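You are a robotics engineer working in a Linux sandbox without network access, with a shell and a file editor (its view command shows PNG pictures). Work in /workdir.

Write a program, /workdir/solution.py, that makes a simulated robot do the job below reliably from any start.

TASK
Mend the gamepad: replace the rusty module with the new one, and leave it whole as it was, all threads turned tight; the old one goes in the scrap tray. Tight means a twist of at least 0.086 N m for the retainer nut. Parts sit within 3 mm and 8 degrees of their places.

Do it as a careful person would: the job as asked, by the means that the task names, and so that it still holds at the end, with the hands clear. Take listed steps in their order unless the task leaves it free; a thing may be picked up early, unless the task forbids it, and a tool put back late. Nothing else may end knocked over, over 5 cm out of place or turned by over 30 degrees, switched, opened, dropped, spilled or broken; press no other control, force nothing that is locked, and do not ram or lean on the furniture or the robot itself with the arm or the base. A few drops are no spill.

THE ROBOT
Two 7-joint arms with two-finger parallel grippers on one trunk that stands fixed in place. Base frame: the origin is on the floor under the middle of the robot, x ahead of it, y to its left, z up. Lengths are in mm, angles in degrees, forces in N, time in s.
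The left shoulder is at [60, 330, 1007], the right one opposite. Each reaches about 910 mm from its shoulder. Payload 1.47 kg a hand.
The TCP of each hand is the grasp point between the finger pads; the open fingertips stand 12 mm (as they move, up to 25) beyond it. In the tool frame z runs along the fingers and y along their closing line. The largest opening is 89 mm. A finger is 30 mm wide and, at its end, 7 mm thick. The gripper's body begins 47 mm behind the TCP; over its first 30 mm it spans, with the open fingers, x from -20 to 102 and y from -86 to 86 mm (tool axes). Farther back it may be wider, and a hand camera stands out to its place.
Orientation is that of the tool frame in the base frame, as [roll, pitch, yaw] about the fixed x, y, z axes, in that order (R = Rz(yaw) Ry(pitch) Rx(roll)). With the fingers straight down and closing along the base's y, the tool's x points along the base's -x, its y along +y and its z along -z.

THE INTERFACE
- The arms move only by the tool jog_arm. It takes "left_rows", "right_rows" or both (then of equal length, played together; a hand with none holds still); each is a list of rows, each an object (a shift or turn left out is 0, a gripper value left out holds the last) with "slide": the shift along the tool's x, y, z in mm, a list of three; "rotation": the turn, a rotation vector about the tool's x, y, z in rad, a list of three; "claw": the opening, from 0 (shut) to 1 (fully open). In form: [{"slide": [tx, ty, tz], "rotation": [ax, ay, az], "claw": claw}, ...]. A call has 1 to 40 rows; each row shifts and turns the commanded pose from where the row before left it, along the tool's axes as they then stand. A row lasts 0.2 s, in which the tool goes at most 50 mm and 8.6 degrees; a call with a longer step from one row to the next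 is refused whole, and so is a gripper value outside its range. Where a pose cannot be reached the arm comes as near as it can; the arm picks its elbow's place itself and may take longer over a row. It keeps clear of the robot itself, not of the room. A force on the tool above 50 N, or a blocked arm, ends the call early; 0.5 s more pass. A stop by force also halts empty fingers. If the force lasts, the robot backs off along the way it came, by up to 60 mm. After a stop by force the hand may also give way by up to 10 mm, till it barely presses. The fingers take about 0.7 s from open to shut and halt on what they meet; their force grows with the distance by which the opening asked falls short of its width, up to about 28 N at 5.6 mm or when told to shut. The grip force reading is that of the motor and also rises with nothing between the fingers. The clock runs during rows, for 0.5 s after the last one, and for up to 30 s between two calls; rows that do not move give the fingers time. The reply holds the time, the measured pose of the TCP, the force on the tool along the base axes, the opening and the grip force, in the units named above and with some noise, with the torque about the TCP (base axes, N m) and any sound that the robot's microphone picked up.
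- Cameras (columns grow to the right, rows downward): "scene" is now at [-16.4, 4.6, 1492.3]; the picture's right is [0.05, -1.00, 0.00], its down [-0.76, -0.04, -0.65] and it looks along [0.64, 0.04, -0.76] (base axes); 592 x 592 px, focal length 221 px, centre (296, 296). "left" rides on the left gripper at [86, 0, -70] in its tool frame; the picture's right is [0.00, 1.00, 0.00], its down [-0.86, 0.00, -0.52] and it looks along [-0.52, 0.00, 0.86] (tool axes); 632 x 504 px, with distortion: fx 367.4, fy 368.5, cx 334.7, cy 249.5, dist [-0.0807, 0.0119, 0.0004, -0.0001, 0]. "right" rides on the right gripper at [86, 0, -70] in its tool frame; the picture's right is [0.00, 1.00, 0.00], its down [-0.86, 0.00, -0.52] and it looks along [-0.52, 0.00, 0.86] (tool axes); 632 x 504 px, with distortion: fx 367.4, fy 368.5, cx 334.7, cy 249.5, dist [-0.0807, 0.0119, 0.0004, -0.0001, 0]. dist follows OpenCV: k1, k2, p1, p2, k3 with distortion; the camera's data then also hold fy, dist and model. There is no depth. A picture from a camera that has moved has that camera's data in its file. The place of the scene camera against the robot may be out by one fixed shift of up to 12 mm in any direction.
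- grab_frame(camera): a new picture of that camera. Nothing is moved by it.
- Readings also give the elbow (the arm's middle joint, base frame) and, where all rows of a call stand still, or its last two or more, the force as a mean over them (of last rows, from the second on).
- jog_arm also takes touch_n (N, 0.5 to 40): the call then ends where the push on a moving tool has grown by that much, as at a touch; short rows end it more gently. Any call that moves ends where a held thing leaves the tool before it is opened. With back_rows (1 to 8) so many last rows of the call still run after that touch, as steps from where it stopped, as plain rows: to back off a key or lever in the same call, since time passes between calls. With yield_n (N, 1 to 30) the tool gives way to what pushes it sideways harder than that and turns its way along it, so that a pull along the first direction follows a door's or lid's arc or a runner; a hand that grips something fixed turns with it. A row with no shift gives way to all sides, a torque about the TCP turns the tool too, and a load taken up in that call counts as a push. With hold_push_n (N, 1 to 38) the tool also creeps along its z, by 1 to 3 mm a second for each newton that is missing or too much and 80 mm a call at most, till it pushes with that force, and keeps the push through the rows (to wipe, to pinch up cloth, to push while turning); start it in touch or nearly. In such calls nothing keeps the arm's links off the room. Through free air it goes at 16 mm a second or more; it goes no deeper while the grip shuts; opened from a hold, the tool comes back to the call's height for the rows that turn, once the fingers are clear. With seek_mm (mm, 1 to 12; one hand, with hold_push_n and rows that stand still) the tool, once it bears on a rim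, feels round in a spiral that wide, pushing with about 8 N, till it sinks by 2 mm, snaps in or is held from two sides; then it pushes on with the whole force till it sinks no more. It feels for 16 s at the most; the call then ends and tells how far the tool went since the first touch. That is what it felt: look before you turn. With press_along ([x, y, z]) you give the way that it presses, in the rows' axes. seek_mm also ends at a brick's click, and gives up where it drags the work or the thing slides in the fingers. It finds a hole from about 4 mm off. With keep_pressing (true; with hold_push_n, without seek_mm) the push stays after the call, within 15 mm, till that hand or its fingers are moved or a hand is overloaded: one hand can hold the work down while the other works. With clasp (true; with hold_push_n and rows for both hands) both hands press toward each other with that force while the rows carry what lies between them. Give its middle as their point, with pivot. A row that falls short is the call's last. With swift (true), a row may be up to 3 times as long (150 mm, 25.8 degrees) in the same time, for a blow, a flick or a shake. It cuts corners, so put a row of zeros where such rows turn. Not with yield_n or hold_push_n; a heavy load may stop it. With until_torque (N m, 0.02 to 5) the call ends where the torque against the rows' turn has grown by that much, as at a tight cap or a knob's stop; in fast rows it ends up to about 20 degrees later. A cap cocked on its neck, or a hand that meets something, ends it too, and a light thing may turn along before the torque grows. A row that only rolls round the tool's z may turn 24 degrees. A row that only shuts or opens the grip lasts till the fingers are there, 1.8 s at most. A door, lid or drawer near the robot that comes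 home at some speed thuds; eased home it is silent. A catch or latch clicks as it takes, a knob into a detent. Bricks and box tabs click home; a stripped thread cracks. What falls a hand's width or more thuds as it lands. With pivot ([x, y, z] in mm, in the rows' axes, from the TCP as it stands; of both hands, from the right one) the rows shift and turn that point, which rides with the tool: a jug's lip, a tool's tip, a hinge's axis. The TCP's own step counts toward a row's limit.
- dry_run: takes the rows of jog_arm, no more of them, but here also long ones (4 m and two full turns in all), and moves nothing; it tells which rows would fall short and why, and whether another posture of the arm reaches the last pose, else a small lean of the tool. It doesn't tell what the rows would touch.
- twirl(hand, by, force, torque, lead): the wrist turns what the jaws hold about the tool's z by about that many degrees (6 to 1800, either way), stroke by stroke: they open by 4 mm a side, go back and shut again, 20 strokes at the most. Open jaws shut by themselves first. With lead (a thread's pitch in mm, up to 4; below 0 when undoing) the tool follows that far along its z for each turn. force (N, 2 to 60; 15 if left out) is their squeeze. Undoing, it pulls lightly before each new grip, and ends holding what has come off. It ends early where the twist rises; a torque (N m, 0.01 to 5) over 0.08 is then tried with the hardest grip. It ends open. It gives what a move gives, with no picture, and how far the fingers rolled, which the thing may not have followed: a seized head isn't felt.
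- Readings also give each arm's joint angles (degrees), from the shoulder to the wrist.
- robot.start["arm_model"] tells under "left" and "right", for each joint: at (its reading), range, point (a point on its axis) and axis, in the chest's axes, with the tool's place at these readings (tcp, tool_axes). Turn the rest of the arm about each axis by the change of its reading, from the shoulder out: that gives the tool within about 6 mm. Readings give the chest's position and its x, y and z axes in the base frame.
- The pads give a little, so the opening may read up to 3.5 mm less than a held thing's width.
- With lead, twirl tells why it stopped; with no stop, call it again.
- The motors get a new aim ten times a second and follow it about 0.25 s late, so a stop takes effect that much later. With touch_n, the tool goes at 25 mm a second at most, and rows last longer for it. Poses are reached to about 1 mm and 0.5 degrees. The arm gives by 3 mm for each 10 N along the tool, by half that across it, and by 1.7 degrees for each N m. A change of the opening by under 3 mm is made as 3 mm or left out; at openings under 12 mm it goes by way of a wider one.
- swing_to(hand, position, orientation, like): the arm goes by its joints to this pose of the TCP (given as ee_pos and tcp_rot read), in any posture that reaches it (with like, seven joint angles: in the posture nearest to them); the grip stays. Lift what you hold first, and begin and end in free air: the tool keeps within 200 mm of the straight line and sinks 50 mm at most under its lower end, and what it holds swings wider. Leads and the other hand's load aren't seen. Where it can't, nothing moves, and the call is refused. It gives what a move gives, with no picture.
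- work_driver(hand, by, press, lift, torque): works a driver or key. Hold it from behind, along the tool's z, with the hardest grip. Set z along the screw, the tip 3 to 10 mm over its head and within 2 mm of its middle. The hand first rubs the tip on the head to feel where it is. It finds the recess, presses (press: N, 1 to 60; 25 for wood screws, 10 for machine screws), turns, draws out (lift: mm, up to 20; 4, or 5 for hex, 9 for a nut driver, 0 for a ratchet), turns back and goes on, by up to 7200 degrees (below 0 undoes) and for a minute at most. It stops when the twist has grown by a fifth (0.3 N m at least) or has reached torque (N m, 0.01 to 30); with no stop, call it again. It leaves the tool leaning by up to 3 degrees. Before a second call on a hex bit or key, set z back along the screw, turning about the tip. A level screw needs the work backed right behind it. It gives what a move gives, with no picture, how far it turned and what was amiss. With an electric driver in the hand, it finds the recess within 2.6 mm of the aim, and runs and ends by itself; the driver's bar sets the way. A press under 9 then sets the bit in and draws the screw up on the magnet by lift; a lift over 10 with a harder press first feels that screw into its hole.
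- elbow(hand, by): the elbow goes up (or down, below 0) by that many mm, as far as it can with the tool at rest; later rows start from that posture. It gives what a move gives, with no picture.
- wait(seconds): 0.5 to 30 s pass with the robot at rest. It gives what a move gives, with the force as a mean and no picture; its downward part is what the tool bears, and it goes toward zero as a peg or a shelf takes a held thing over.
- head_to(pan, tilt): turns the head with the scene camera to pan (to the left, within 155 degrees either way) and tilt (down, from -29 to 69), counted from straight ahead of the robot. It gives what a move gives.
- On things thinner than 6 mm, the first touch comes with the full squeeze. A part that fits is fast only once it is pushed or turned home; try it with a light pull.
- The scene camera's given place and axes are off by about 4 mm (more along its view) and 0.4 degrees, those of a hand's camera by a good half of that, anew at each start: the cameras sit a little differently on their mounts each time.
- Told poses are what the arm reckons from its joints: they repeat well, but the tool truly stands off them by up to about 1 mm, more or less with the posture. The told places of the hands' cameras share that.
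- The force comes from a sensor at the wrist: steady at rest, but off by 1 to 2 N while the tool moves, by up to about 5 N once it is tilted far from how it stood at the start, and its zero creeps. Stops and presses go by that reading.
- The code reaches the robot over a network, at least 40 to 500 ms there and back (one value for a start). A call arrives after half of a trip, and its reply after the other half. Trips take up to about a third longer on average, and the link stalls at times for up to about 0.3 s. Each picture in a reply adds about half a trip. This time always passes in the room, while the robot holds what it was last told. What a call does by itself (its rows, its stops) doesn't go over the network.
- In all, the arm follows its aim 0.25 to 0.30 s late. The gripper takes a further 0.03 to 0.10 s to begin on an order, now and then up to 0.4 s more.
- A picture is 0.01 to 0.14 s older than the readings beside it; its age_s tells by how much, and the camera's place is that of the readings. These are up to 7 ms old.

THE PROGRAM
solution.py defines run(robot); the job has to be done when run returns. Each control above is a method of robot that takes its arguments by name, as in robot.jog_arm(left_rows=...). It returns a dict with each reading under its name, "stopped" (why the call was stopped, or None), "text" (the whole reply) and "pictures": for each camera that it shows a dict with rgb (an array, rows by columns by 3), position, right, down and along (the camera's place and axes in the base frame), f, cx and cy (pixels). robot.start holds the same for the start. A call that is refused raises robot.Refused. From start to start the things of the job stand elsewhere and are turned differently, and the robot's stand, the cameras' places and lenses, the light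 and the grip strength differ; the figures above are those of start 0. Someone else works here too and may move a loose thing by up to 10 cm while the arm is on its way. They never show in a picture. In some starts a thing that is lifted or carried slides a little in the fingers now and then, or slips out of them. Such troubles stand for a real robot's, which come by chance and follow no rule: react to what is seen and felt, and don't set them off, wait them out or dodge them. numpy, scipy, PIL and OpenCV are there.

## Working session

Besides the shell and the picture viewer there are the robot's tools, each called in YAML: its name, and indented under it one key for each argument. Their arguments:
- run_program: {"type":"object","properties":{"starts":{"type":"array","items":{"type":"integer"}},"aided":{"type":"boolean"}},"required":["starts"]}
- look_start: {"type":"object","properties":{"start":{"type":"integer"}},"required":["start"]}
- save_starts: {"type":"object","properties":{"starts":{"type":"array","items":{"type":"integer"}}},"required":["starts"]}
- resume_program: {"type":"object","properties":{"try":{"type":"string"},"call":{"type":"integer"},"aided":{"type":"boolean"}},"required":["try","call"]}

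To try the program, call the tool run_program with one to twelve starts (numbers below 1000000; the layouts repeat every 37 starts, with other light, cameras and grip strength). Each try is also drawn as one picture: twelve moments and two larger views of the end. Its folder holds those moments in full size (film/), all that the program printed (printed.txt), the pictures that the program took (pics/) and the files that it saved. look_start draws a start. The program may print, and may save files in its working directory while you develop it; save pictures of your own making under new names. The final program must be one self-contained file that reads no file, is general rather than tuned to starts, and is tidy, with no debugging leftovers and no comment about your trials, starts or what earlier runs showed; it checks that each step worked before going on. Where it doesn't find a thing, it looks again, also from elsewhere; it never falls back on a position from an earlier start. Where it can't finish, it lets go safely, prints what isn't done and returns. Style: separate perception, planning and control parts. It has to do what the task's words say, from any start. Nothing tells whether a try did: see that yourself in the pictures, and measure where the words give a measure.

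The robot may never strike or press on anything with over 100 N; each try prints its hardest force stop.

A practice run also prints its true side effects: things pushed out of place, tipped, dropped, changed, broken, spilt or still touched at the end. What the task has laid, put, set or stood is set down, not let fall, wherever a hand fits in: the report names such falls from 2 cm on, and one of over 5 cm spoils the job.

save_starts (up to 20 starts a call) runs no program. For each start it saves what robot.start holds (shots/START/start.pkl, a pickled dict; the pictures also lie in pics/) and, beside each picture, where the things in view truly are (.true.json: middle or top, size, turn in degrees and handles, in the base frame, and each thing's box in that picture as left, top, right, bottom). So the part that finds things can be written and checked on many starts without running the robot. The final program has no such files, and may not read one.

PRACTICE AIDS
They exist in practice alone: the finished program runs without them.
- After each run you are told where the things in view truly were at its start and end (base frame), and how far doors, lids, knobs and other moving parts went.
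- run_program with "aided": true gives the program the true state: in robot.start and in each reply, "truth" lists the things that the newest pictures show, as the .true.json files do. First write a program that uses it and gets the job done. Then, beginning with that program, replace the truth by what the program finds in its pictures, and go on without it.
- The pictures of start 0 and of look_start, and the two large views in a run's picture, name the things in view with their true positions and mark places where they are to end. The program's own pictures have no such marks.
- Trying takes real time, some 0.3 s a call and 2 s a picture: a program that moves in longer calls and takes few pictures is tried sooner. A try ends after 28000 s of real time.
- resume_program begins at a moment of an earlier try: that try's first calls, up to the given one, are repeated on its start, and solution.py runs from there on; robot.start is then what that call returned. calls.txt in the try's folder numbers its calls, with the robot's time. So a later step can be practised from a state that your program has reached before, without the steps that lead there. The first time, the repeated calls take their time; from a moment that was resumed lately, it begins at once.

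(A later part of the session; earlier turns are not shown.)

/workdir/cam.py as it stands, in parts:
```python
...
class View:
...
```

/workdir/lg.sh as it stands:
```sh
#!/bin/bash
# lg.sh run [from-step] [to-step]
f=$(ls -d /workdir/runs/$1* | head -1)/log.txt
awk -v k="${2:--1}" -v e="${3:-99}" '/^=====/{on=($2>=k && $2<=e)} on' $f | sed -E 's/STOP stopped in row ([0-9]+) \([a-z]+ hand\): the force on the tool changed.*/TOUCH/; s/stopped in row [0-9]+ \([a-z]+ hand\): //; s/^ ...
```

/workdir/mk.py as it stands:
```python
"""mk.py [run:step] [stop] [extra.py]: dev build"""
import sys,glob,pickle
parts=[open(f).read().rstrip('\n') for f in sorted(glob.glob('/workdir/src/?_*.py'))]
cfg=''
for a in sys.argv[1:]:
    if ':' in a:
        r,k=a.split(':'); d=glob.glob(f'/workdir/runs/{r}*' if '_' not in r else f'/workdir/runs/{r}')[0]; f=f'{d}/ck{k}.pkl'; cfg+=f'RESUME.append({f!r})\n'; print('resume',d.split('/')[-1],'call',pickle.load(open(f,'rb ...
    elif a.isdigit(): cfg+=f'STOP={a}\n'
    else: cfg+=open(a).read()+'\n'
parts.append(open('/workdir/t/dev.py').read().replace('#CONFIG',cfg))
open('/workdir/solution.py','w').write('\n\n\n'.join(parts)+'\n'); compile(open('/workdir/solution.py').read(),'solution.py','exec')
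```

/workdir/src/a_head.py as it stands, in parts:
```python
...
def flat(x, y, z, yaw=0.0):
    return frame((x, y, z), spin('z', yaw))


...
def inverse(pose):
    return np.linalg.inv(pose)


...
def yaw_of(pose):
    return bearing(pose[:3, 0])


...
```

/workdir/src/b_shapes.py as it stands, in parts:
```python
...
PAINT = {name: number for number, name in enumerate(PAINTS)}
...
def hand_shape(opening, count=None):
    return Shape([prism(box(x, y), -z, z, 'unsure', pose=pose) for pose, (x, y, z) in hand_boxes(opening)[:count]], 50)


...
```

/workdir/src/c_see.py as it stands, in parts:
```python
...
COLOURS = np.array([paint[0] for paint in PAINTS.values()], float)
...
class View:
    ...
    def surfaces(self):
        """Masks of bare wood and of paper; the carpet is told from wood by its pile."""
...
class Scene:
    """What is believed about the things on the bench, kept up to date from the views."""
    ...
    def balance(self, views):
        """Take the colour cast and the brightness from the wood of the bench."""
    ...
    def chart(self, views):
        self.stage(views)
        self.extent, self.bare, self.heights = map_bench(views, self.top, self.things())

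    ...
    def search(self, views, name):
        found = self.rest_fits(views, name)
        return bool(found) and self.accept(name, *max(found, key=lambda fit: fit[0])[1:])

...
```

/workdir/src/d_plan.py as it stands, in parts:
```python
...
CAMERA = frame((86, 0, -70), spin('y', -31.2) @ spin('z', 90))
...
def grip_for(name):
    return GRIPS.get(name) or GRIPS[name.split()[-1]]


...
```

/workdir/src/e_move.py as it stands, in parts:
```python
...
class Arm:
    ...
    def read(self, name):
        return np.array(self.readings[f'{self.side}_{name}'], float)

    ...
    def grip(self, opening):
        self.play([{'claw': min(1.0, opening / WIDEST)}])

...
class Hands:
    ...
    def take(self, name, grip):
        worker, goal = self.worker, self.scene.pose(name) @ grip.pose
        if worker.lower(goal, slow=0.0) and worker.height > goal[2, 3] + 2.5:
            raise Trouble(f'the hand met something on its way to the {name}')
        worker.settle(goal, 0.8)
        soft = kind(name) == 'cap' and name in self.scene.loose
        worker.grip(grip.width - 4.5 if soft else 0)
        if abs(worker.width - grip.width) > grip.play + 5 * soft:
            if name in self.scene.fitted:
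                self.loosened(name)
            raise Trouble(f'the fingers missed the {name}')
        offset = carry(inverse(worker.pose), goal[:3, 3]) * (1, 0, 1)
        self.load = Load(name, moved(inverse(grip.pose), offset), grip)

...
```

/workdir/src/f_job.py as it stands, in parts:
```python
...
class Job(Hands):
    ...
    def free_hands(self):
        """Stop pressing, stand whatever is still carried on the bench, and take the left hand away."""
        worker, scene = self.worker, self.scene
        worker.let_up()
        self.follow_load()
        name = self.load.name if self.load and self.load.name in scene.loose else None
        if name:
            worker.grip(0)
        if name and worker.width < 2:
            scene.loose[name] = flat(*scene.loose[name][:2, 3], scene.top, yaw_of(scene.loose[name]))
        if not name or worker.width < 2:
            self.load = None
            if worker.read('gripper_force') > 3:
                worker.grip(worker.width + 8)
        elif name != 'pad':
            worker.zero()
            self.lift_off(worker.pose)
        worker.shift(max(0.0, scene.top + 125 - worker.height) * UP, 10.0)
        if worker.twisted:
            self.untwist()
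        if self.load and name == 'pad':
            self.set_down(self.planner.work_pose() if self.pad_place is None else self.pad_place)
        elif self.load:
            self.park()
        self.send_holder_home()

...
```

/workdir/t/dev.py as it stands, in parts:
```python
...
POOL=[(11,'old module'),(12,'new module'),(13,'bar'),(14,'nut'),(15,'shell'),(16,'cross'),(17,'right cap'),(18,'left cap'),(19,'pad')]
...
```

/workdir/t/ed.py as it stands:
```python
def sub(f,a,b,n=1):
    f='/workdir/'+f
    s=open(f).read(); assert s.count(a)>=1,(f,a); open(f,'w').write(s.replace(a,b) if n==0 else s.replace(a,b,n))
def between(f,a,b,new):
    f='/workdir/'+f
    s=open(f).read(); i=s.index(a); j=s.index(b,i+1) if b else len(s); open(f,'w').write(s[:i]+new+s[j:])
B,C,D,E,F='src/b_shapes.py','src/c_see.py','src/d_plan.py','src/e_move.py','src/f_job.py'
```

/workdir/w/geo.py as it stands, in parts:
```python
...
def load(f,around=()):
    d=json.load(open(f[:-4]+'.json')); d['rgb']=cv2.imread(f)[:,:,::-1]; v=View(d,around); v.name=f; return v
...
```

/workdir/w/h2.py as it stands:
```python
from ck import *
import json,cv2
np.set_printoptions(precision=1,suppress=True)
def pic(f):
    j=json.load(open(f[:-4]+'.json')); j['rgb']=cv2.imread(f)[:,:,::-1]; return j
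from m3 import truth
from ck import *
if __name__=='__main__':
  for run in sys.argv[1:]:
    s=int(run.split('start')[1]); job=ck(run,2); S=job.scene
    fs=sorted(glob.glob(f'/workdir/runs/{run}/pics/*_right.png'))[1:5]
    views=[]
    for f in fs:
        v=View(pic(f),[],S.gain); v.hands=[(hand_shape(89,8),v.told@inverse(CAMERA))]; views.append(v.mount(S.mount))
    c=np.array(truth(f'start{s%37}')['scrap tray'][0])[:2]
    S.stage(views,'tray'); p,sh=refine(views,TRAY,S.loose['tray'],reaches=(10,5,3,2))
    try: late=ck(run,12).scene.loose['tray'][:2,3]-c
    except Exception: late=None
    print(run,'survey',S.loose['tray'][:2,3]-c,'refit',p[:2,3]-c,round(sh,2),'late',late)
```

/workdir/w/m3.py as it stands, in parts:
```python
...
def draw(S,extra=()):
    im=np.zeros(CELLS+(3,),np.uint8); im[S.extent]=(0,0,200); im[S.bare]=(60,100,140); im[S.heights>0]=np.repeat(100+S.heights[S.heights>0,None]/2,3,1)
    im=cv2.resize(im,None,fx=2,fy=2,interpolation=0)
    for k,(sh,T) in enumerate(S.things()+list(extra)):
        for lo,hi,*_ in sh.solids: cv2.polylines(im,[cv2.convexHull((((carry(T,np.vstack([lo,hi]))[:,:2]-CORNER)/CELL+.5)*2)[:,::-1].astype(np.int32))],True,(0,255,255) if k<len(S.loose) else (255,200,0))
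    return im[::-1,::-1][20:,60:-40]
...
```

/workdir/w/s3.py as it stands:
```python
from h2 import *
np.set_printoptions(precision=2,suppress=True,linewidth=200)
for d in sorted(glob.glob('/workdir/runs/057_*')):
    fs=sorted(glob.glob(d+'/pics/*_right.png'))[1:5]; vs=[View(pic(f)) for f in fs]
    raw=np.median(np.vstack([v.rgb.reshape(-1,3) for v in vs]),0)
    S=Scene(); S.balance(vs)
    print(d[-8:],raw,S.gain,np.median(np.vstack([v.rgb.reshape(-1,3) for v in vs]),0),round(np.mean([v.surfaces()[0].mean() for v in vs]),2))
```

```bash
cd /workdir && PYTHONPATH=t python3 - <<'EOF'
from ed import *
between(C,"    def balance(self","    def chart(self",'''    def balance(self, views):
        """Take the colour cast and the brightness roughly from all that is seen, then from the wood of the bench."""
        for rough in (True, False):
            wood = np.vstack([view.rgb[view.surfaces()[0] | rough] for view in views])
            change = np.float32(COLOURS[PAINT['wood']] / np.median(wood, 0) if len(wood) else 1)
            self.gain = self.gain * change
            for view in views:
                view.rgb *= change

''')
EOF
cd w; python3 s3.py; cat > s4.py <<'EOF'
from h2 import *
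from m3 import draw
ims=[]
for d in sys.argv[1:]:
    fs=sorted(glob.glob(f'/workdir/runs/{d}/pics/*_right.png'))[1:5]; vs=[View(pic(f)) for f in fs]
    for v in vs: v.hands=[(hand_shape(89,8),v.told@inverse(CAMERA))]
    S=Scene(); S.balance(vs); S.chart(vs); print(d,[S.search(vs,n) for n in ('pad','tray','new module')],{k:v[:2,3].round() for k,v in S.loose.items()}); S.chart(vs)
    a=draw(S); b=np.clip(vs[1].rgb,0,255).astype(np.uint8)[:500,:,::-1]; ims.append(np.hstack([a,b]))
cv2.imwrite('o.png',np.vstack(ims))
EOF
python3 s4.py 057_start56; cd ..; W=200 ./lg.sh 057_start54 17 17 | head -24;  W=200 ./lg.sh 057_start46 18 18 | sed -n '1,16p'; grep -A45 '^548 ' runs/057_start46/log.txt | grep -e FOUND -e TRUE; sed -n '549,550p' runs/057_start46/calls.txt | cut -c1-600
```

```text
_start20 [135. 100.  64.] [0.99 0.98 1.03] [133.1   98.04  66.06] 0.29
_start46 [128.  97.  73.] [1.07 1.06 0.94] [136.79 103.19  68.71] 0.31
_start47 [143. 110.  80.] [0.95 0.93 0.85] [136.19 101.85  68.27] 0.32
_start49 [147.  98.  62.] [0.92 1.02 1.08] [134.51 100.    67.25] 0.3
_start50 [148. 111.  78.] [0.92 0.91 0.86] [135.42 100.91  67.46] 0.3
_start51 [134. 105.  74.] [1.   0.96 0.93] [134.   100.96  68.64] 0.32
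_start52 [146. 111.  79.] [0.93 0.91 0.88] [136.27 100.91  69.26] 0.32
_start54 [137. 103.  73.] [0.97 0.97 0.93] [133.19 100.    67.71] 0.31
_start55 [108.  84.  60.] [1.22 1.18 1.12] [131.48  98.82  67.37] 0.29
_start56 [87. 93. 81.] [1.49 1.05 0.81] [129.57  97.89  65.62] 0.3
057_start56 [True, True, True] {'pad': array([581.,  24.]), 'tray': array([591., 179.]), 'new module': array([658.,  94.])}
===== 17 fit the right cap call 484
485 go>order R [605.2 -180.3 821.0] F [-0.6 0.4 0.0] Mz 0.02 w 30.0  q [26 28 -12 104 8 48 113] el 1240
    see right cap [ 604.8 -179.1  739.4] -140.4 share 1.0 [0.1 0.6 0. ]
487 lower>order R [604.7 -178.3 770.2] F [-0.9 0.3 -0.1] Mz 0.01 w 30.0  
488 settle>order R [604.9 -178.8 771.7] F [-0.6 0.2 0.1] Mz 0.01 w 30.0  
489 settle>order R [605.1 -179.8 770.6] F [-0.4 0.3 0.1] Mz 0.02 w 30.0  
490 grip>order R [605.0 -179.8 770.9] F [-0.3 0.2 0.4] Mz 0.02 w 15.9  
      TRUE load right cap off(tool) [-0.2  0.1 -1. ] tilt 0 yaw -89.0 at [605.0 -179.0 760.0]
491 shift>order R [604.8 -179.7 782.3] F [-0.6 0.0 0.0] Mz 0.01 w 15.9  
   INJECT (17 'right cap') 5 of 7
      TRUE load right cap off(tool) [45.8 30.4 76.2] tilt 0 yaw -50.0 at [556.0 -132.0 748.0]
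492 go>order R [565.3 -78.1 847.4] F [-0.3 0.4 0.1] Mz 0.02 w 29.6 STOP test: it has left the tool heard: thud q [30 26 -4 103 2 51 91] el 1249
MISHAP the load slipped out of the fingers
494 grip>order R [565.4 -78.1 847.7] F [-0.4 0.2 0.1] Mz 0.01 w 0.0  
      TRUE new place thumb cap [314.0 -158.0 8.0] -92.0 tilt 0
495 grip>order R [565.4 -78.1 847.7] F [-0.4 0.2 0.1] Mz 0.02 w 8.1  
496 shift>order R [565.8 -78.1 864.2] F [-0.2 0.0 0.0] Mz 0.02 w 8.1  
497 go>order R [541.6 -6.7 876.8] F [-0.5 0.2 0.0] Mz 0.02 w 88.8  q [8 30 32 97 -18 59 -98] el 1240
498 raise_elbow>order R [541.8 -6.8 876.9] F [-0.3 0.1 0.1] Mz 0.02 w 88.8  right hand out of reach approached as far as the arm can: row 1 q [17 27 20 97 -11 57 -103] el 1245
    see pad [541.4  -7.3 739.4] -89.3 share 0.84 [ 0.3 -0.1  0. ]
500 go>order R [564.8 -77.8 877.4] F [-0.4 0.3 0.0] Mz 0.02 w 88.8  q [11 24 18 102 -9 56 -104] el 1255
502 go>order R [565.2 -77.8 967.8] F [-0.4 0.3 -0.2] Mz 0.02 w 88.8  q [17 18 11 94 -4 68 -53] el 1269
504 go>order R [565.0 -77.7 876.6] F [-0.4 0.2 0.2] Mz 0.02 w 88.8  q [23 23 4 101 -2 56 1] el 1255
506 go>order R [565.3 -77.4 878.0] F [-0.6 0.3 0.0] Mz 0.02 w 88.8  q [30 23 -4 102 2 55 54] el 1256
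===== 18 fit the left cap call 518
519 go>order R [667.5 -219.3 820.7] F [1.2 0.1 -0.1] Mz 0.01 w 30.1  q [15 38 -5 88 4 54 30] el 1207
    see left cap [ 668.  -219.6  740. ] -162.2 share 0.91 [-0.1 -0.4  0. ]
521 lower>order R [668.1 -220.0 771.6] F [1.3 0.2 0.1] Mz 0.01 w 30.1  
522 grip>order R [668.1 -219.9 771.7] F [1.3 0.1 0.2] Mz 0.0 w 16.0  
      TRUE load left cap off(tool) [-0.1  0.4  0.2] tilt 0 yaw -164.0 at [668.0 -220.0 760.0]
523 shift>order R [668.3 -219.8 783.7] F [1.0 0.1 -0.2] Mz 0.0 w 16.0  
   INJECT (18 'left cap') 6 of 8
      TRUE load left cap off(tool) [-1.  25.2 39.9] tilt 0 yaw -139.0 at [645.0 -160.0 795.0]
524 go>order R [635.5 -136.9 858.5] F [1.3 0.1 -0.2] Mz 0.0 w 29.6 STOP test: it has left the tool q [15 32 5 90 -3 57 -5] el 1226
MISHAP the load slipped out of the fingers
526 grip>order R [635.6 -137.2 858.3] F [1.3 -0.1 -0.2] Mz 0.01 w 0.0  
      TRUE new place thumb cap [614.0 -168.0 795.0] -98.0 tilt 0
527 grip>order R [635.6 -137.2 858.3] F [1.4 0.0 -0.2] Mz 0.0 w 8.0  
528 shift>order R [635.6 -137.4 865.5] F [1.4 0.1 -0.3] Mz 0.0 w 8.0  
529 go>order R [610.7 -137.5 878.4] F [1.2 0.1 0.1] Mz 0.0 w 88.8  q [-1 28 24 96 -13 58 -102] el 1242
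      TRUE new place thumb cap [614.0, -168.0, 795.0] -98.0 tilt 0
    FOUND left cap [ 542.  -108.4  748.2] tilt 0 err [-0.  -0.4  0.2] true tilt 0
      TRUE load left cap off(tool) [-0.6  0.9 -0.9] tilt 0 yaw -117.0 at [541.0, -108.0, 761.0]
      TRUE load left cap off(tool) [-1.  -0.8 -0.4] tilt 0 yaw 23.0 at [624.0, -109.0, 845.0]
      TRUE new place thumb cap [614.0, -168.0, 795.0] -98.0 tilt 0
549 1282.9 s jog_arm
550 1284.3 s jog_arm
```

View /workdir/w/o.png

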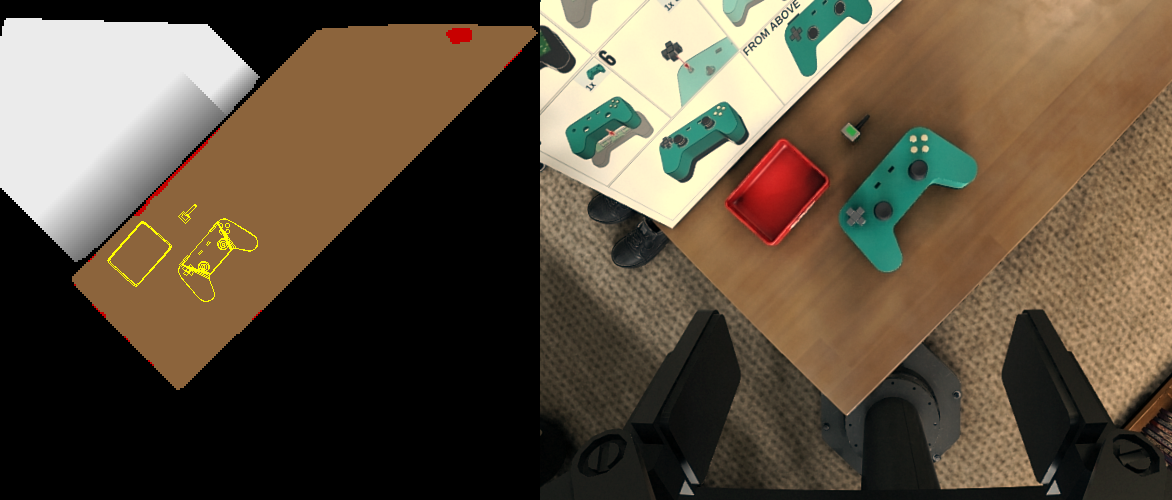

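```bash
cd /workdir && cat > cx.sh <<'EOF'
#!/bin/bash
# cx.sh run pattern before after
W=${W:-190} /workdir/lg.sh $1 | grep -v -e '   spot ' -e raise_elbow | grep -m1 -B${3:-10} -A${4:-3} -e "$2"
EOF
chmod +x cx.sh; ./cx.sh 057_start51 'come to rest' 16 8; echo; ./cx.sh 057_start55 'fingers missed' 10 2; echo;  ./cx.sh 057_start20 'get to its goal' 10 3; echo; ./cx.sh 057_start47 'met something' 7 1
```

```text
527 go>order R [607.1 -122.2 835.5] F [0.0 0.6 -0.9] Mz 0.01 w 71.6  q [-15 29 32 112 18 32 -81] el 1242
    see pad [ 590.6 -116.5  739.6] -101.3 share 0.96 [-0.   0.2  0. ]
530 lower>order R [607.5 -121.9 785.0] F [-0.1 0.8 -0.4] Mz 0.0 w 71.6  
531 grip>order R [607.9 -122.1 785.5] F [0.1 0.5 -0.6] Mz 0.01 w 58.0  
      TRUE load pad off(tool) [-0.  -2.1  1.3] tilt 0 yaw -101.0 at [590.0 -116.0 777.0]
532 shift>order R [607.4 -122.2 796.6] F [0.0 0.2 -3.7] Mz 0.0 w 58.0  
   INJECT (19 'pad') 5 of 7
      TRUE load pad off(tool) [ 4.7 -7.2 37.7] tilt 0 yaw -60.0 at [634.0 -148.0 766.0]
533 go>order R [667.2 -146.5 815.8] F [-0.1 1.0 -0.5] Mz 0.06 w 72.0 STOP test: it has left the tool q [0 60 20 52 5 85 -126] el 1108
MISHAP the load slipped out of the fingers
      TRUE load pad off(tool) [ 6.5 12.7 40.1] tilt 0 yaw -52.0 at [646.0 -133.0 766.0]
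535 grip>order R [667.5 -147.9 817.3] F [-0.5 -1.5 2.4] Mz 0.02 w 18.4  
536 shift>order R [667.4 -146.9 863.5] F [-0.1 0.7 -3.6] Mz 0.04 w 18.4  
537 go>order R [605.5 -122.8 817.7] F [1.8 0.1 -0.2] Mz 0.04 w 18.4  q [-1 28 18 113 31 32 -88] el 1244
538 lower>order R [604.9 -123.1 817.5] F [1.0 0.3 -1.8] Mz -0.02 w 18.4 TOUCH
    see pad [ 585.6 -117.3  739.7] -105.2 share 0.11 [-2.  -0.8  0. ]
MISHAP the pad did not come to rest on the bench
      TRUE load pad off(tool) [20.4 12.5 11.9] tilt 0 yaw -112.0 at [607.0 -97.0 766.0]
541 grip>order R [604.8 -123.0 817.7] F [-0.2 0.5 -3.0] Mz 0.01 w 18.4  
542 shift>order R [604.7 -122.6 864.7] F [-0.5 0.5 -4.1] Mz -0.02 w 18.4  
543 go>order R [605.0 -122.3 847.3] F [0.2 0.5 -3.5] Mz 0.03 w 18.4  q [-1 24 18 113 30 35 -86] el 1254
544 lower>order R [604.9 -122.0 817.7] F [0.1 0.6 -2.5] Mz -0.01 w 18.4 TOUCH
      TRUE new place thumb cap [604.0 -127.0 795.0] -113.0 tilt 0
545 grip>order R [605.0 -122.1 817.9] F [-0.1 0.4 -0.8] Mz 0.0 w 72.0  
546 go>order R [605.4 -122.3 867.7] F [0.5 0.6 -0.7] Mz 0.03 w 72.0  

70 go>order R [483.7 4.1 967.6] F [-0.2 0.0 -0.1] Mz 0.0 w 88.9  q [37 13 2 100 0 66 110] el 1280
    FOUND new module [484.1   3.5 749.6] tilt 90 err [ 0.1 -0.5 -0.4] true tilt 90
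    GRIP new module lean 35 w 20 rest 0 cost -10
72 go>order R [486.4 -4.5 820.0] F [-0.1 -0.1 0.1] Mz -0.01 w 29.6  q [18 22 10 119 50 41 65] el 1259
    see new module [479.4  23.1 749.6] -76.6 share 0.75 [-0.   0.2  0. ]
      TRUE new place module [411.0 56.0 750.0] -76.0 tilt 90
74 lower>order R [484.9 -2.1 770.1] F [-0.1 0.1 -0.2] Mz -0.01 w 29.6  
75 settle>order R [485.6 -3.6 770.0] F [-0.1 0.0 0.1] Mz -0.01 w 29.6  
76 settle>order R [486.1 -2.3 770.3] F [0.0 0.0 0.0] Mz -0.01 w 29.6  
77 grip>order R [486.1 -2.4 770.3] F [0.0 0.0 -0.1] Mz 0.01 w 0.0  
MISHAP the fingers missed the new module
79 grip>order R [486.0 -2.4 770.2] F [-0.1 0.0 0.0] Mz -0.01 w 8.2  
80 shift>order R [484.9 -2.6 863.9] F [0.1 0.2 0.0] Mz 0.01 w 8.2  

    FOUND old module [461.2 -20.8 748.9] tilt 90 err [ 0.2  0.2 -1.1] true tilt 90
    GRIP old module lean 55 w 20 rest 0 cost -13
280 go>order R [457.3 -28.5 817.1] F [-0.2 -0.5 -0.4] Mz 0.03 w 29.7  q [52 12 -18 141 143 32 -157] el 1283
    see old module [472.8  -4.  748.9] -125.7 share 0.86 [-0.1  0.5  0. ]
282 lower>order R [455.8 -26.6 767.2] F [0.1 -0.4 -0.4] Mz 0.05 w 29.7  
283 grip>order R [455.8 -26.6 767.4] F [0.0 -0.4 -0.1] Mz 0.04 w 20.0  
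      TRUE load old module off(tool) [ 1.   0.  -0.8] tilt 90 yaw -36.0 at [460.0 -20.0 800.0]
284 lift_off>order R [455.2 -26.6 817.2] F [0.0 -0.4 -0.7] Mz 0.04 w 20.0  
      TRUE load old module off(tool) [ 0.7  0.4 -0.6] tilt 43 yaw 69.0 at [431.0 48.0 795.0]
285 go>order R [414.6 45.0 805.0] F [0.0 -0.6 -0.5] Mz 0.05 w 20.0  right hand out of reach approached as far as the arm can: row 13 (row 13: the arm would meet the robot's body; short by 4.
MISHAP the right hand did not get to its goal: out of reach
287 grip>order R [414.7 44.9 804.9] F [0.1 -0.5 -0.4] Mz 0.05 w 20.0  
288 lift_off>order R [414.3 45.1 855.1] F [-0.1 -0.4 -0.6] Mz 0.04 w 20.0  
289 shift>order R [414.3 45.1 863.6] F [0.0 -0.5 -0.6] Mz 0.04 w 20.0  

285 go>order R [586.1 -83.4 876.6] F [0.0 0.1 0.0] Mz 0.0 w 88.7  q [33 26 -10 97 5 57 51] el 1246
287 go>order R [586.3 -82.2 967.8] F [0.2 0.0 -0.2] Mz 0.0 w 88.7  q [40 22 -18 89 7 70 106] el 1259
    FOUND new module [ 645.5 -137.3  749.2] tilt 90 err [-0.5 -0.3 -0.8] true tilt 90
    GRIP new module lean 55 w 20 rest 0 cost 7
289 go>order R [637.0 -139.9 825.9] F [0.2 -0.7 -0.3] Mz 0.08 w 30.4  q [54 42 -41 132 -12 -42 35] el 1198
    see new module [ 665.3 -132.1  749.2] -167.0 share 0.68 [0.4 0.6 0. ]
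292 lower>order R [636.0 -138.0 780.9] F [0.5 -0.7 0.2] Mz 0.06 w 30.4 TOUCH
MISHAP the hand met something on its way to the new module
294 shift>order R [637.0 -138.1 864.4] F [0.2 -0.7 -0.5] Mz 0.07 w 30.4  heard: snap 
```

```bash
cd /workdir && PYTHONPATH=t python3 - <<'EOF'
from ed import *
sub(E,"worker.grip(grip.width - 4.5 if soft else 0)","worker.grip(min(grip.width, grip_for(name).width) - 4.5 if soft else 0)")
between(F,"        if name and worker.width < 2:","            if worker.read('gripper_force')","""        lost = name and abs(worker.width - self.load.grip.width) > self.load.grip.play + 5
        if lost:
            scene.loose[name] = flat(*scene.loose[name][:2, 3], scene.top, yaw_of(scene.loose[name]))
        if lost or not name:
            self.load = None
""")
EOF
cat > t/x8.py <<'EOF'
NDROPS=2
POOL+=[(2,'pad'),(3,'new module'),(5,'right cap'),(6,'cross'),(7,'shell'),(8,'nut'),(9,'bar'),(13,'bar')]
EOF
python3 mk.py t/x8.py
```

```text
(no output)
```

run_program:
  starts: [56,1022,1024,28,29,30,1031,1032,1072,1039,1044,0]
  aided: true

```text
start 56: the program ran to its end; ended at 1180 s after 636 calls; force stops 0; side effects: none; picture: runs/062_start56/film.png
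truly, at the start (base frame, mm): gamepad body middle [578.0, 20.0, 766.0], turned -41.0 degrees; module middle [670.0, 76.0, 750.0], turned -43.0 degrees; top shell middle [578.0, 20.0, 770.0], turned -41.0 degrees; direction cross middle [555.0, 77.0, 791.0], turned -41.0 degrees; thumb cap middle [562.0, 46.0, 795.0], turned -41.0 degrees; thumb cap middle [607.0, 7.0, 795.0], turned -41.0 degrees; scrap tray top [588.0, 174.0, 744.0], turned -42.0 degrees; scrap tray middle [588.0, 174.0, 751.0], turned -42.0 degrees
truly, at the end (base frame, mm): gamepad body middle [580.0, 20.0, 766.0], turned -41.0 degrees; module middle [563.0, 46.0, 774.0], turned -41.0 degrees; top shell middle [580.0, 20.0, 770.0], turned -41.0 degrees; direction cross middle [556.0, 77.0, 791.0], turned -41.0 degrees; thumb cap middle [563.0, 46.0, 795.0], turned -4.0 degrees; thumb cap middle [608.0, 7.0, 795.0], turned -49.0 degrees; rusty module middle [588.0, 175.0, 764.0], turned 48.0 degrees; scrap tray top [589.0, 175.0, 744.0], turned -42.0 degrees; leaflet middle [763.0, 233.0, 873.0], turned -45.0 degrees
Mishap: the load slipped out of the fingers.
Mishap: the load slipped out of the fingers.
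Mishap: the load slipped out of the fingers.
done to step 20

start 1022: the program ran to its end; ended at 1145 s after 582 calls; force stops 0; side effects: none; picture: runs/062_start1022/film.png
truly, at the start (base frame, mm): gamepad body middle [669.0, -225.0, 766.0], turned -19.0 degrees; module middle [617.0, -349.0, 750.0], turned 41.0 degrees; top shell middle [669.0, -225.0, 770.0], turned -19.0 degrees; direction cross middle [626.0, -181.0, 791.0], turned -19.0 degrees; thumb cap middle [643.0, -207.0, 795.0], turned -19.0 degrees; thumb cap middle [700.0, -226.0, 795.0], turned -19.0 degrees; scrap tray top [541.0, -78.0, 744.0], turned 100.0 degrees; leaflet middle [727.0, 56.0, 873.0], turned -45.0 degrees; scrap tray middle [541.0, -78.0, 751.0], turned 100.0 degrees
truly, at the end (base frame, mm): gamepad body middle [669.0, -225.0, 766.0], turned -19.0 degrees; module middle [643.0, -207.0, 774.0], turned 161.0 degrees; top shell middle [669.0, -225.0, 770.0], turned -19.0 degrees; direction cross middle [625.0, -181.0, 791.0], turned -20.0 degrees; thumb cap middle [643.0, -207.0, 795.0], turned -33.0 degrees; thumb cap middle [700.0, -226.0, 795.0], turned -2.0 degrees; rusty module middle [541.0, -78.0, 764.0], turned 10.0 degrees; scrap tray top [542.0, -78.0, 744.0], turned 100.0 degrees
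Mishap: the load slipped out of the fingers.
Mishap: the load slipped out of the fingers.
done to step 20

start 1024: the program ran to its end; ended at 1210 s after 629 calls; force stops 0; side effects: none; picture: runs/062_start1024/film.png
truly, at the start (base frame, mm): gamepad body middle [572.0, -214.0, 766.0], turned -47.0 degrees; module middle [601.0, -123.0, 750.0], turned 146.0 degrees; top shell middle [572.0, -214.0, 770.0], turned -47.0 degrees; direction cross middle [555.0, -155.0, 791.0], turned -47.0 degrees; thumb cap middle [558.0, -186.0, 795.0], turned -47.0 degrees; thumb cap middle [600.0, -230.0, 795.0], turned -47.0 degrees; scrap tray top [505.0, 15.0, 744.0], turned -151.0 degrees; scrap tray middle [505.0, 15.0, 751.0], turned -151.0 degrees; leaflet middle [692.0, 91.0, 873.0], turned -45.0 degrees
truly, at the end (base frame, mm): gamepad body middle [573.0, -214.0, 766.0], turned -46.0 degrees; module middle [559.0, -186.0, 774.0], turned -136.0 degrees; top shell middle [573.0, -214.0, 770.0], turned -46.0 degrees; direction cross middle [555.0, -155.0, 791.0], turned -139.0 degrees; thumb cap middle [559.0, -186.0, 795.0], turned -68.0 degrees; thumb cap middle [600.0, -230.0, 795.0], turned -21.0 degrees; rusty module middle [505.0, 16.0, 764.0], turned 118.0 degrees; scrap tray top [505.0, 16.0, 744.0], turned -151.0 degrees
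Mishap: the load slipped out of the fingers.
Mishap: the load slipped out of the fingers.
Mishap: the cross has slid in the fingers.
done to step 20

start 28: the program ran to its end; ended at 1250 s after 600 calls; force stops 0; side effects: none; picture: runs/062_start28/film.png
truly, at the start (base frame, mm): gamepad body middle [563.0, -122.0, 766.0], turned -37.0 degrees; module middle [543.0, 59.0, 750.0], turned -61.0 degrees; top shell middle [563.0, -122.0, 770.0], turned -37.0 degrees; direction cross middle [536.0, -67.0, 791.0], turned -37.0 degrees; thumb cap middle [545.0, -97.0, 795.0], turned -37.0 degrees; thumb cap middle [593.0, -133.0, 795.0], turned -37.0 degrees; scrap tray top [473.0, 132.0, 744.0], turned -40.0 degrees; scrap tray middle [473.0, 132.0, 751.0], turned -40.0 degrees; leaflet middle [727.0, 197.0, 873.0], turned -45.0 degrees
truly, at the end (base frame, mm): gamepad body middle [563.0, -122.0, 766.0], turned -37.0 degrees; module middle [544.0, -97.0, 774.0], turned 54.0 degrees; top shell middle [563.0, -122.0, 770.0], turned -37.0 degrees; direction cross middle [536.0, -67.0, 791.0], turned 52.0 degrees; thumb cap middle [544.0, -97.0, 795.0], turned -33.0 degrees; thumb cap middle [592.0, -133.0, 795.0], turned -37.0 degrees; rusty module middle [472.0, 132.0, 764.0], turned 50.0 degrees; scrap tray top [473.0, 132.0, 744.0], turned -40.0 degrees; leaflet middle [727.0, 197.0, 873.0], turned -45.0 degrees
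Mishap: the load slipped out of the fingers.
Mishap: the load slipped out of the fingers.
done to step 20

start 29: the program ran to its end; ended at 1174 s after 580 calls; force stops 0; side effects: none; picture: runs/062_start29/film.png
truly, at the start (base frame, mm): gamepad body middle [602.0, -3.0, 766.0], turned -82.0 degrees; module middle [729.0, -202.0, 750.0], turned -32.0 degrees; top shell middle [602.0, -3.0, 770.0], turned -82.0 degrees; direction cross middle [622.0, 55.0, 791.0], turned -82.0 degrees; thumb cap middle [606.0, 28.0, 795.0], turned -82.0 degrees; thumb cap middle [614.0, -31.0, 795.0], turned -82.0 degrees; scrap tray top [489.0, 165.0, 744.0], turned -49.0 degrees; scrap tray middle [489.0, 165.0, 751.0], turned -49.0 degrees; leaflet middle [727.0, 197.0, 873.0], turned -45.0 degrees
truly, at the end (base frame, mm): gamepad body middle [602.0, -3.0, 766.0], turned -82.0 degrees; module middle [607.0, 28.0, 774.0], turned -172.0 degrees; top shell middle [602.0, -3.0, 770.0], turned -82.0 degrees; direction cross middle [622.0, 55.0, 791.0], turned -82.0 degrees; thumb cap middle [607.0, 28.0, 795.0], turned -87.0 degrees; thumb cap middle [615.0, -32.0, 795.0], turned -82.0 degrees; rusty module middle [488.0, 164.0, 764.0], turned 41.0 degrees; scrap tray top [489.0, 165.0, 744.0], turned -49.0 degrees; leaflet middle [727.0, 197.0, 873.0], turned -45.0 degrees
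Mishap: the load slipped out of the fingers.
Mishap: the load slipped out of the fingers.
done to step 20

start 30: the program ran to its end; ended at 1037 s after 551 calls; force stops 0; side effects: none; picture: runs/062_start30/film.png
truly, at the start (base frame, mm): gamepad body middle [659.0, -173.0, 766.0], turned -2.0 degrees; module middle [638.0, -22.0, 750.0], turned -126.0 degrees; top shell middle [659.0, -173.0, 770.0], turned -2.0 degrees; direction cross middle [605.0, -144.0, 791.0], turned -2.0 degrees; thumb cap middle [630.0, -163.0, 795.0], turned -2.0 degrees; thumb cap middle [690.0, -165.0, 795.0], turned -2.0 degrees; scrap tray top [529.0, 33.0, 744.0], turned -58.0 degrees; scrap tray middle [529.0, 33.0, 751.0], turned -58.0 degrees; leaflet middle [692.0, 162.0, 873.0], turned -45.0 degrees
truly, at the end (base frame, mm): gamepad body middle [659.0, -173.0, 766.0], turned -2.0 degrees; module middle [629.0, -163.0, 774.0], turned -92.0 degrees; top shell middle [659.0, -173.0, 770.0], turned -2.0 degrees; direction cross middle [605.0, -143.0, 791.0], turned -1.0 degrees; thumb cap middle [629.0, -163.0, 795.0], turned 0.0 degrees; thumb cap middle [689.0, -165.0, 795.0], turned -3.0 degrees; rusty module middle [529.0, 33.0, 764.0], turned 32.0 degrees; scrap tray top [529.0, 33.0, 744.0], turned -58.0 degrees; leaflet middle [692.0, 162.0, 873.0], turned -45.0 degrees
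Mishap: the load slipped out of the fingers.
Mishap: the load slipped out of the fingers.
done to step 20

start 1031: the program ran to its end; ended at 1179 s after 663 calls; force stops 0; side effects: none; picture: runs/062_start1031/film.png
truly, at the start (base frame, mm): gamepad body middle [633.0, 14.0, 766.0], turned -78.0 degrees; module middle [805.0, -86.0, 750.0], turned 60.0 degrees; top shell middle [633.0, 14.0, 770.0], turned -78.0 degrees; direction cross middle [648.0, 74.0, 791.0], turned -78.0 degrees; thumb cap middle [635.0, 45.0, 795.0], turned -78.0 degrees; thumb cap middle [648.0, -13.0, 795.0], turned -78.0 degrees; scrap tray top [524.0, 164.0, 744.0], turned -35.0 degrees; scrap tray middle [524.0, 164.0, 751.0], turned -35.0 degrees; leaflet middle [763.0, 233.0, 873.0], turned -45.0 degrees
truly, at the end (base frame, mm): gamepad body middle [633.0, 14.0, 766.0], turned -78.0 degrees; module middle [636.0, 45.0, 774.0], turned 102.0 degrees; top shell middle [633.0, 14.0, 770.0], turned -78.0 degrees; direction cross middle [649.0, 73.0, 791.0], turned 11.0 degrees; thumb cap middle [636.0, 45.0, 795.0], turned 72.0 degrees; thumb cap middle [649.0, -14.0, 795.0], turned -29.0 degrees; rusty module middle [525.0, 164.0, 764.0], turned 56.0 degrees; scrap tray top [524.0, 165.0, 744.0], turned -35.0 degrees; leaflet middle [763.0, 233.0, 873.0], turned -45.0 degrees
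Mishap: the load slipped out of the fingers.
Mishap: the new module did not click home.
Mishap: the load slipped out of the fingers.
done to step 20

start 1032: the program ran to its end; ended at 937 s after 409 calls; force stops 0; side effects: none; picture: runs/062_start1032/film.png
truly, at the start (base frame, mm): gamepad body middle [635.0, -121.0, 766.0], turned -79.0 degrees; module middle [702.0, 12.0, 750.0], turned -33.0 degrees; top shell middle [635.0, -121.0, 770.0], turned -79.0 degrees; direction cross middle [652.0, -61.0, 791.0], turned -79.0 degrees; thumb cap middle [638.0, -90.0, 795.0], turned -79.0 degrees; thumb cap middle [650.0, -148.0, 795.0], turned -79.0 degrees; scrap tray top [530.0, 36.0, 744.0], turned 115.0 degrees; scrap tray middle [530.0, 36.0, 751.0], turned 115.0 degrees; leaflet middle [727.0, 197.0, 873.0], turned -45.0 degrees
truly, at the end (base frame, mm): gamepad body middle [660.0, -144.0, 775.0], turned -102.0 degrees; retainer bar middle [669.0, -146.0, 777.0], turned -102.0 degrees; module middle [524.0, -58.0, 760.0], turned -92.0 degrees; module middle [664.0, -175.0, 781.0], turned -102.0 degrees; top shell middle [661.0, -144.0, 779.0], turned -102.0 degrees; direction cross middle [703.0, -97.0, 794.0], turned -102.0 degrees; thumb cap middle [693.0, -276.0, 748.0], turned -113.0 degrees; thumb cap middle [600.0, -182.0, 749.0], turned -4.0 degrees; rusty module middle [676.0, -117.0, 781.0], turned -102.0 degrees; scrap tray top [530.0, 36.0, 744.0], turned 115.0 degrees; scrap tray middle [530.0, 36.0, 751.0], turned 115.0 degrees; leaflet middle [727.0, 197.0, 873.0], turned -45.0 degrees; leaflet middle [1037.0, -108.0, 873.0], turned 135.0 degrees
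Mishap: the load slipped out of the fingers.
Mishap: the load slipped out of the fingers.
Mishap: the load slipped out of the fingers.
Mishap: the pad did not come to rest on the bench.
Mishap: the cross does not stay put.
Mishap: the cross does not stay put.
Mishap: the cross does not stay put.
Mishap: the cross does not stay put.
Mishap: the cross does not stay put.
Mishap: the cross does not stay put.
FAILED step 6 take off the cross Trouble('it went wrong again and again')

start 1072: the program ran to its end; ended at 1149 s after 642 calls; force stops 0; side effects: none; picture: runs/062_start1072/film.png
truly, at the start (base frame, mm): gamepad body middle [649.0, -238.0, 766.0], turned -53.0 degrees; module middle [822.0, -354.0, 750.0], turned 84.0 degrees; top shell middle [649.0, -238.0, 770.0], turned -53.0 degrees; direction cross middle [639.0, -177.0, 791.0], turned -53.0 degrees; thumb cap middle [638.0, -209.0, 795.0], turned -53.0 degrees; thumb cap middle [674.0, -257.0, 795.0], turned -53.0 degrees; scrap tray top [578.0, -48.0, 744.0], turned -63.0 degrees; scrap tray middle [578.0, -48.0, 751.0], turned -63.0 degrees; leaflet middle [727.0, 56.0, 873.0], turned -45.0 degrees
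truly, at the end (base frame, mm): gamepad body middle [649.0, -238.0, 766.0], turned -53.0 degrees; module middle [638.0, -208.0, 774.0], turned 36.0 degrees; top shell middle [649.0, -238.0, 770.0], turned -53.0 degrees; direction cross middle [639.0, -177.0, 791.0], turned -55.0 degrees; thumb cap middle [638.0, -208.0, 795.0], turned 89.0 degrees; thumb cap middle [674.0, -256.0, 795.0], turned -33.0 degrees; rusty module middle [577.0, -49.0, 764.0], turned 28.0 degrees; scrap tray top [578.0, -48.0, 744.0], turned -63.0 degrees
Mishap: the load slipped out of the fingers.
Mishap: the load slipped out of the fingers.
done to step 20

start 1039: the program ran to its end; ended at 1296 s after 640 calls; force stops 0; side effects: none; picture: runs/062_start1039/film.png
truly, at the start (base frame, mm): gamepad body middle [522.0, 7.0, 766.0], turned -59.0 degrees; module middle [839.0, -87.0, 750.0], turned -156.0 degrees; top shell middle [522.0, 7.0, 770.0], turned -59.0 degrees; direction cross middle [517.0, 68.0, 791.0], turned -59.0 degrees; thumb cap middle [514.0, 37.0, 795.0], turned -59.0 degrees; thumb cap middle [545.0, -14.0, 795.0], turned -59.0 degrees; scrap tray top [633.0, 81.0, 744.0], turned -51.0 degrees; scrap tray middle [633.0, 81.0, 751.0], turned -51.0 degrees; leaflet middle [763.0, 233.0, 873.0], turned -45.0 degrees
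truly, at the end (base frame, mm): gamepad body middle [522.0, 7.0, 766.0], turned -59.0 degrees; top shell middle [522.0, 7.0, 770.0], turned -58.0 degrees; direction cross middle [517.0, 68.0, 791.0], turned 32.0 degrees; thumb cap middle [514.0, 37.0, 795.0], turned -57.0 degrees; thumb cap middle [545.0, -14.0, 795.0], turned -58.0 degrees; rusty module middle [633.0, 82.0, 764.0], turned 40.0 degrees; scrap tray top [634.0, 82.0, 744.0], turned -50.0 degrees; leaflet middle [763.0, 233.0, 873.0], turned -45.0 degrees
Mishap: the load slipped out of the fingers.
Mishap: the load slipped out of the fingers.
done to step 20

start 1044: the program ran to its end; ended at 1578 s after 801 calls; force stops 0; side effects: none; picture: runs/062_start1044/film.png
truly, at the start (base frame, mm): gamepad body middle [640.0, -158.0, 766.0], turned -18.0 degrees; module middle [739.0, -266.0, 750.0], turned 50.0 degrees; top shell middle [640.0, -158.0, 770.0], turned -18.0 degrees; direction cross middle [596.0, -115.0, 791.0], turned -18.0 degrees; thumb cap middle [614.0, -140.0, 795.0], turned -18.0 degrees; thumb cap middle [671.0, -159.0, 795.0], turned -18.0 degrees; scrap tray top [467.0, 23.0, 744.0], turned 57.0 degrees; scrap tray middle [467.0, 23.0, 751.0], turned 57.0 degrees; leaflet middle [727.0, 127.0, 873.0], turned -45.0 degrees
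truly, at the end (base frame, mm): gamepad body middle [640.0, -158.0, 766.0], turned -18.0 degrees; module middle [614.0, -141.0, 774.0], turned 72.0 degrees; top shell middle [640.0, -158.0, 770.0], turned -18.0 degrees; direction cross middle [597.0, -115.0, 791.0], turned 72.0 degrees; thumb cap middle [614.0, -141.0, 795.0], turned 153.0 degrees; thumb cap middle [672.0, -159.0, 795.0], turned -51.0 degrees; rusty module middle [467.0, 23.0, 764.0], turned 147.0 degrees; scrap tray top [467.0, 23.0, 744.0], turned 57.0 degrees
Mishap: the load slipped out of the fingers.
Mishap: the load slipped out of the fingers.
Mishap: the load slipped out of the fingers.
done to step 20

start 0: the program ran to its end; ended at 1288 s after 682 calls; force stops 0; side effects: none; picture: runs/062_start0/film.png
truly, at the start (base frame, mm): gamepad body middle [634.0, -49.0, 766.0], turned -58.0 degrees; module middle [783.0, -92.0, 750.0], turned -171.0 degrees; top shell middle [634.0, -49.0, 770.0], turned -58.0 degrees; direction cross middle [629.0, 13.0, 791.0], turned -58.0 degrees; thumb cap middle [626.0, -19.0, 795.0], turned -58.0 degrees; thumb cap middle [658.0, -70.0, 795.0], turned -58.0 degrees; scrap tray top [503.0, 95.0, 744.0], turned -124.0 degrees; scrap tray middle [503.0, 95.0, 751.0], turned -124.0 degrees; leaflet middle [727.0, 197.0, 873.0], turned -45.0 degrees
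truly, at the end (base frame, mm): gamepad body middle [635.0, -50.0, 766.0], turned -58.0 degrees; top shell middle [635.0, -50.0, 770.0], turned -58.0 degrees; direction cross middle [629.0, 12.0, 791.0], turned -61.0 degrees; thumb cap middle [627.0, -20.0, 795.0], turned -56.0 degrees; thumb cap middle [658.0, -70.0, 795.0], turned -112.0 degrees; rusty module middle [504.0, 95.0, 764.0], turned 145.0 degrees; scrap tray top [503.0, 95.0, 744.0], turned -124.0 degrees; leaflet middle [727.0, 197.0, 873.0], turned -45.0 degrees
Mishap: the load slipped out of the fingers.
Mishap: the load slipped out of the fingers.
Mishap: the load slipped out of the fingers.
Mishap: the load slipped out of the fingers.
Mishap: the load slipped out of the fingers.
done to step 20
```

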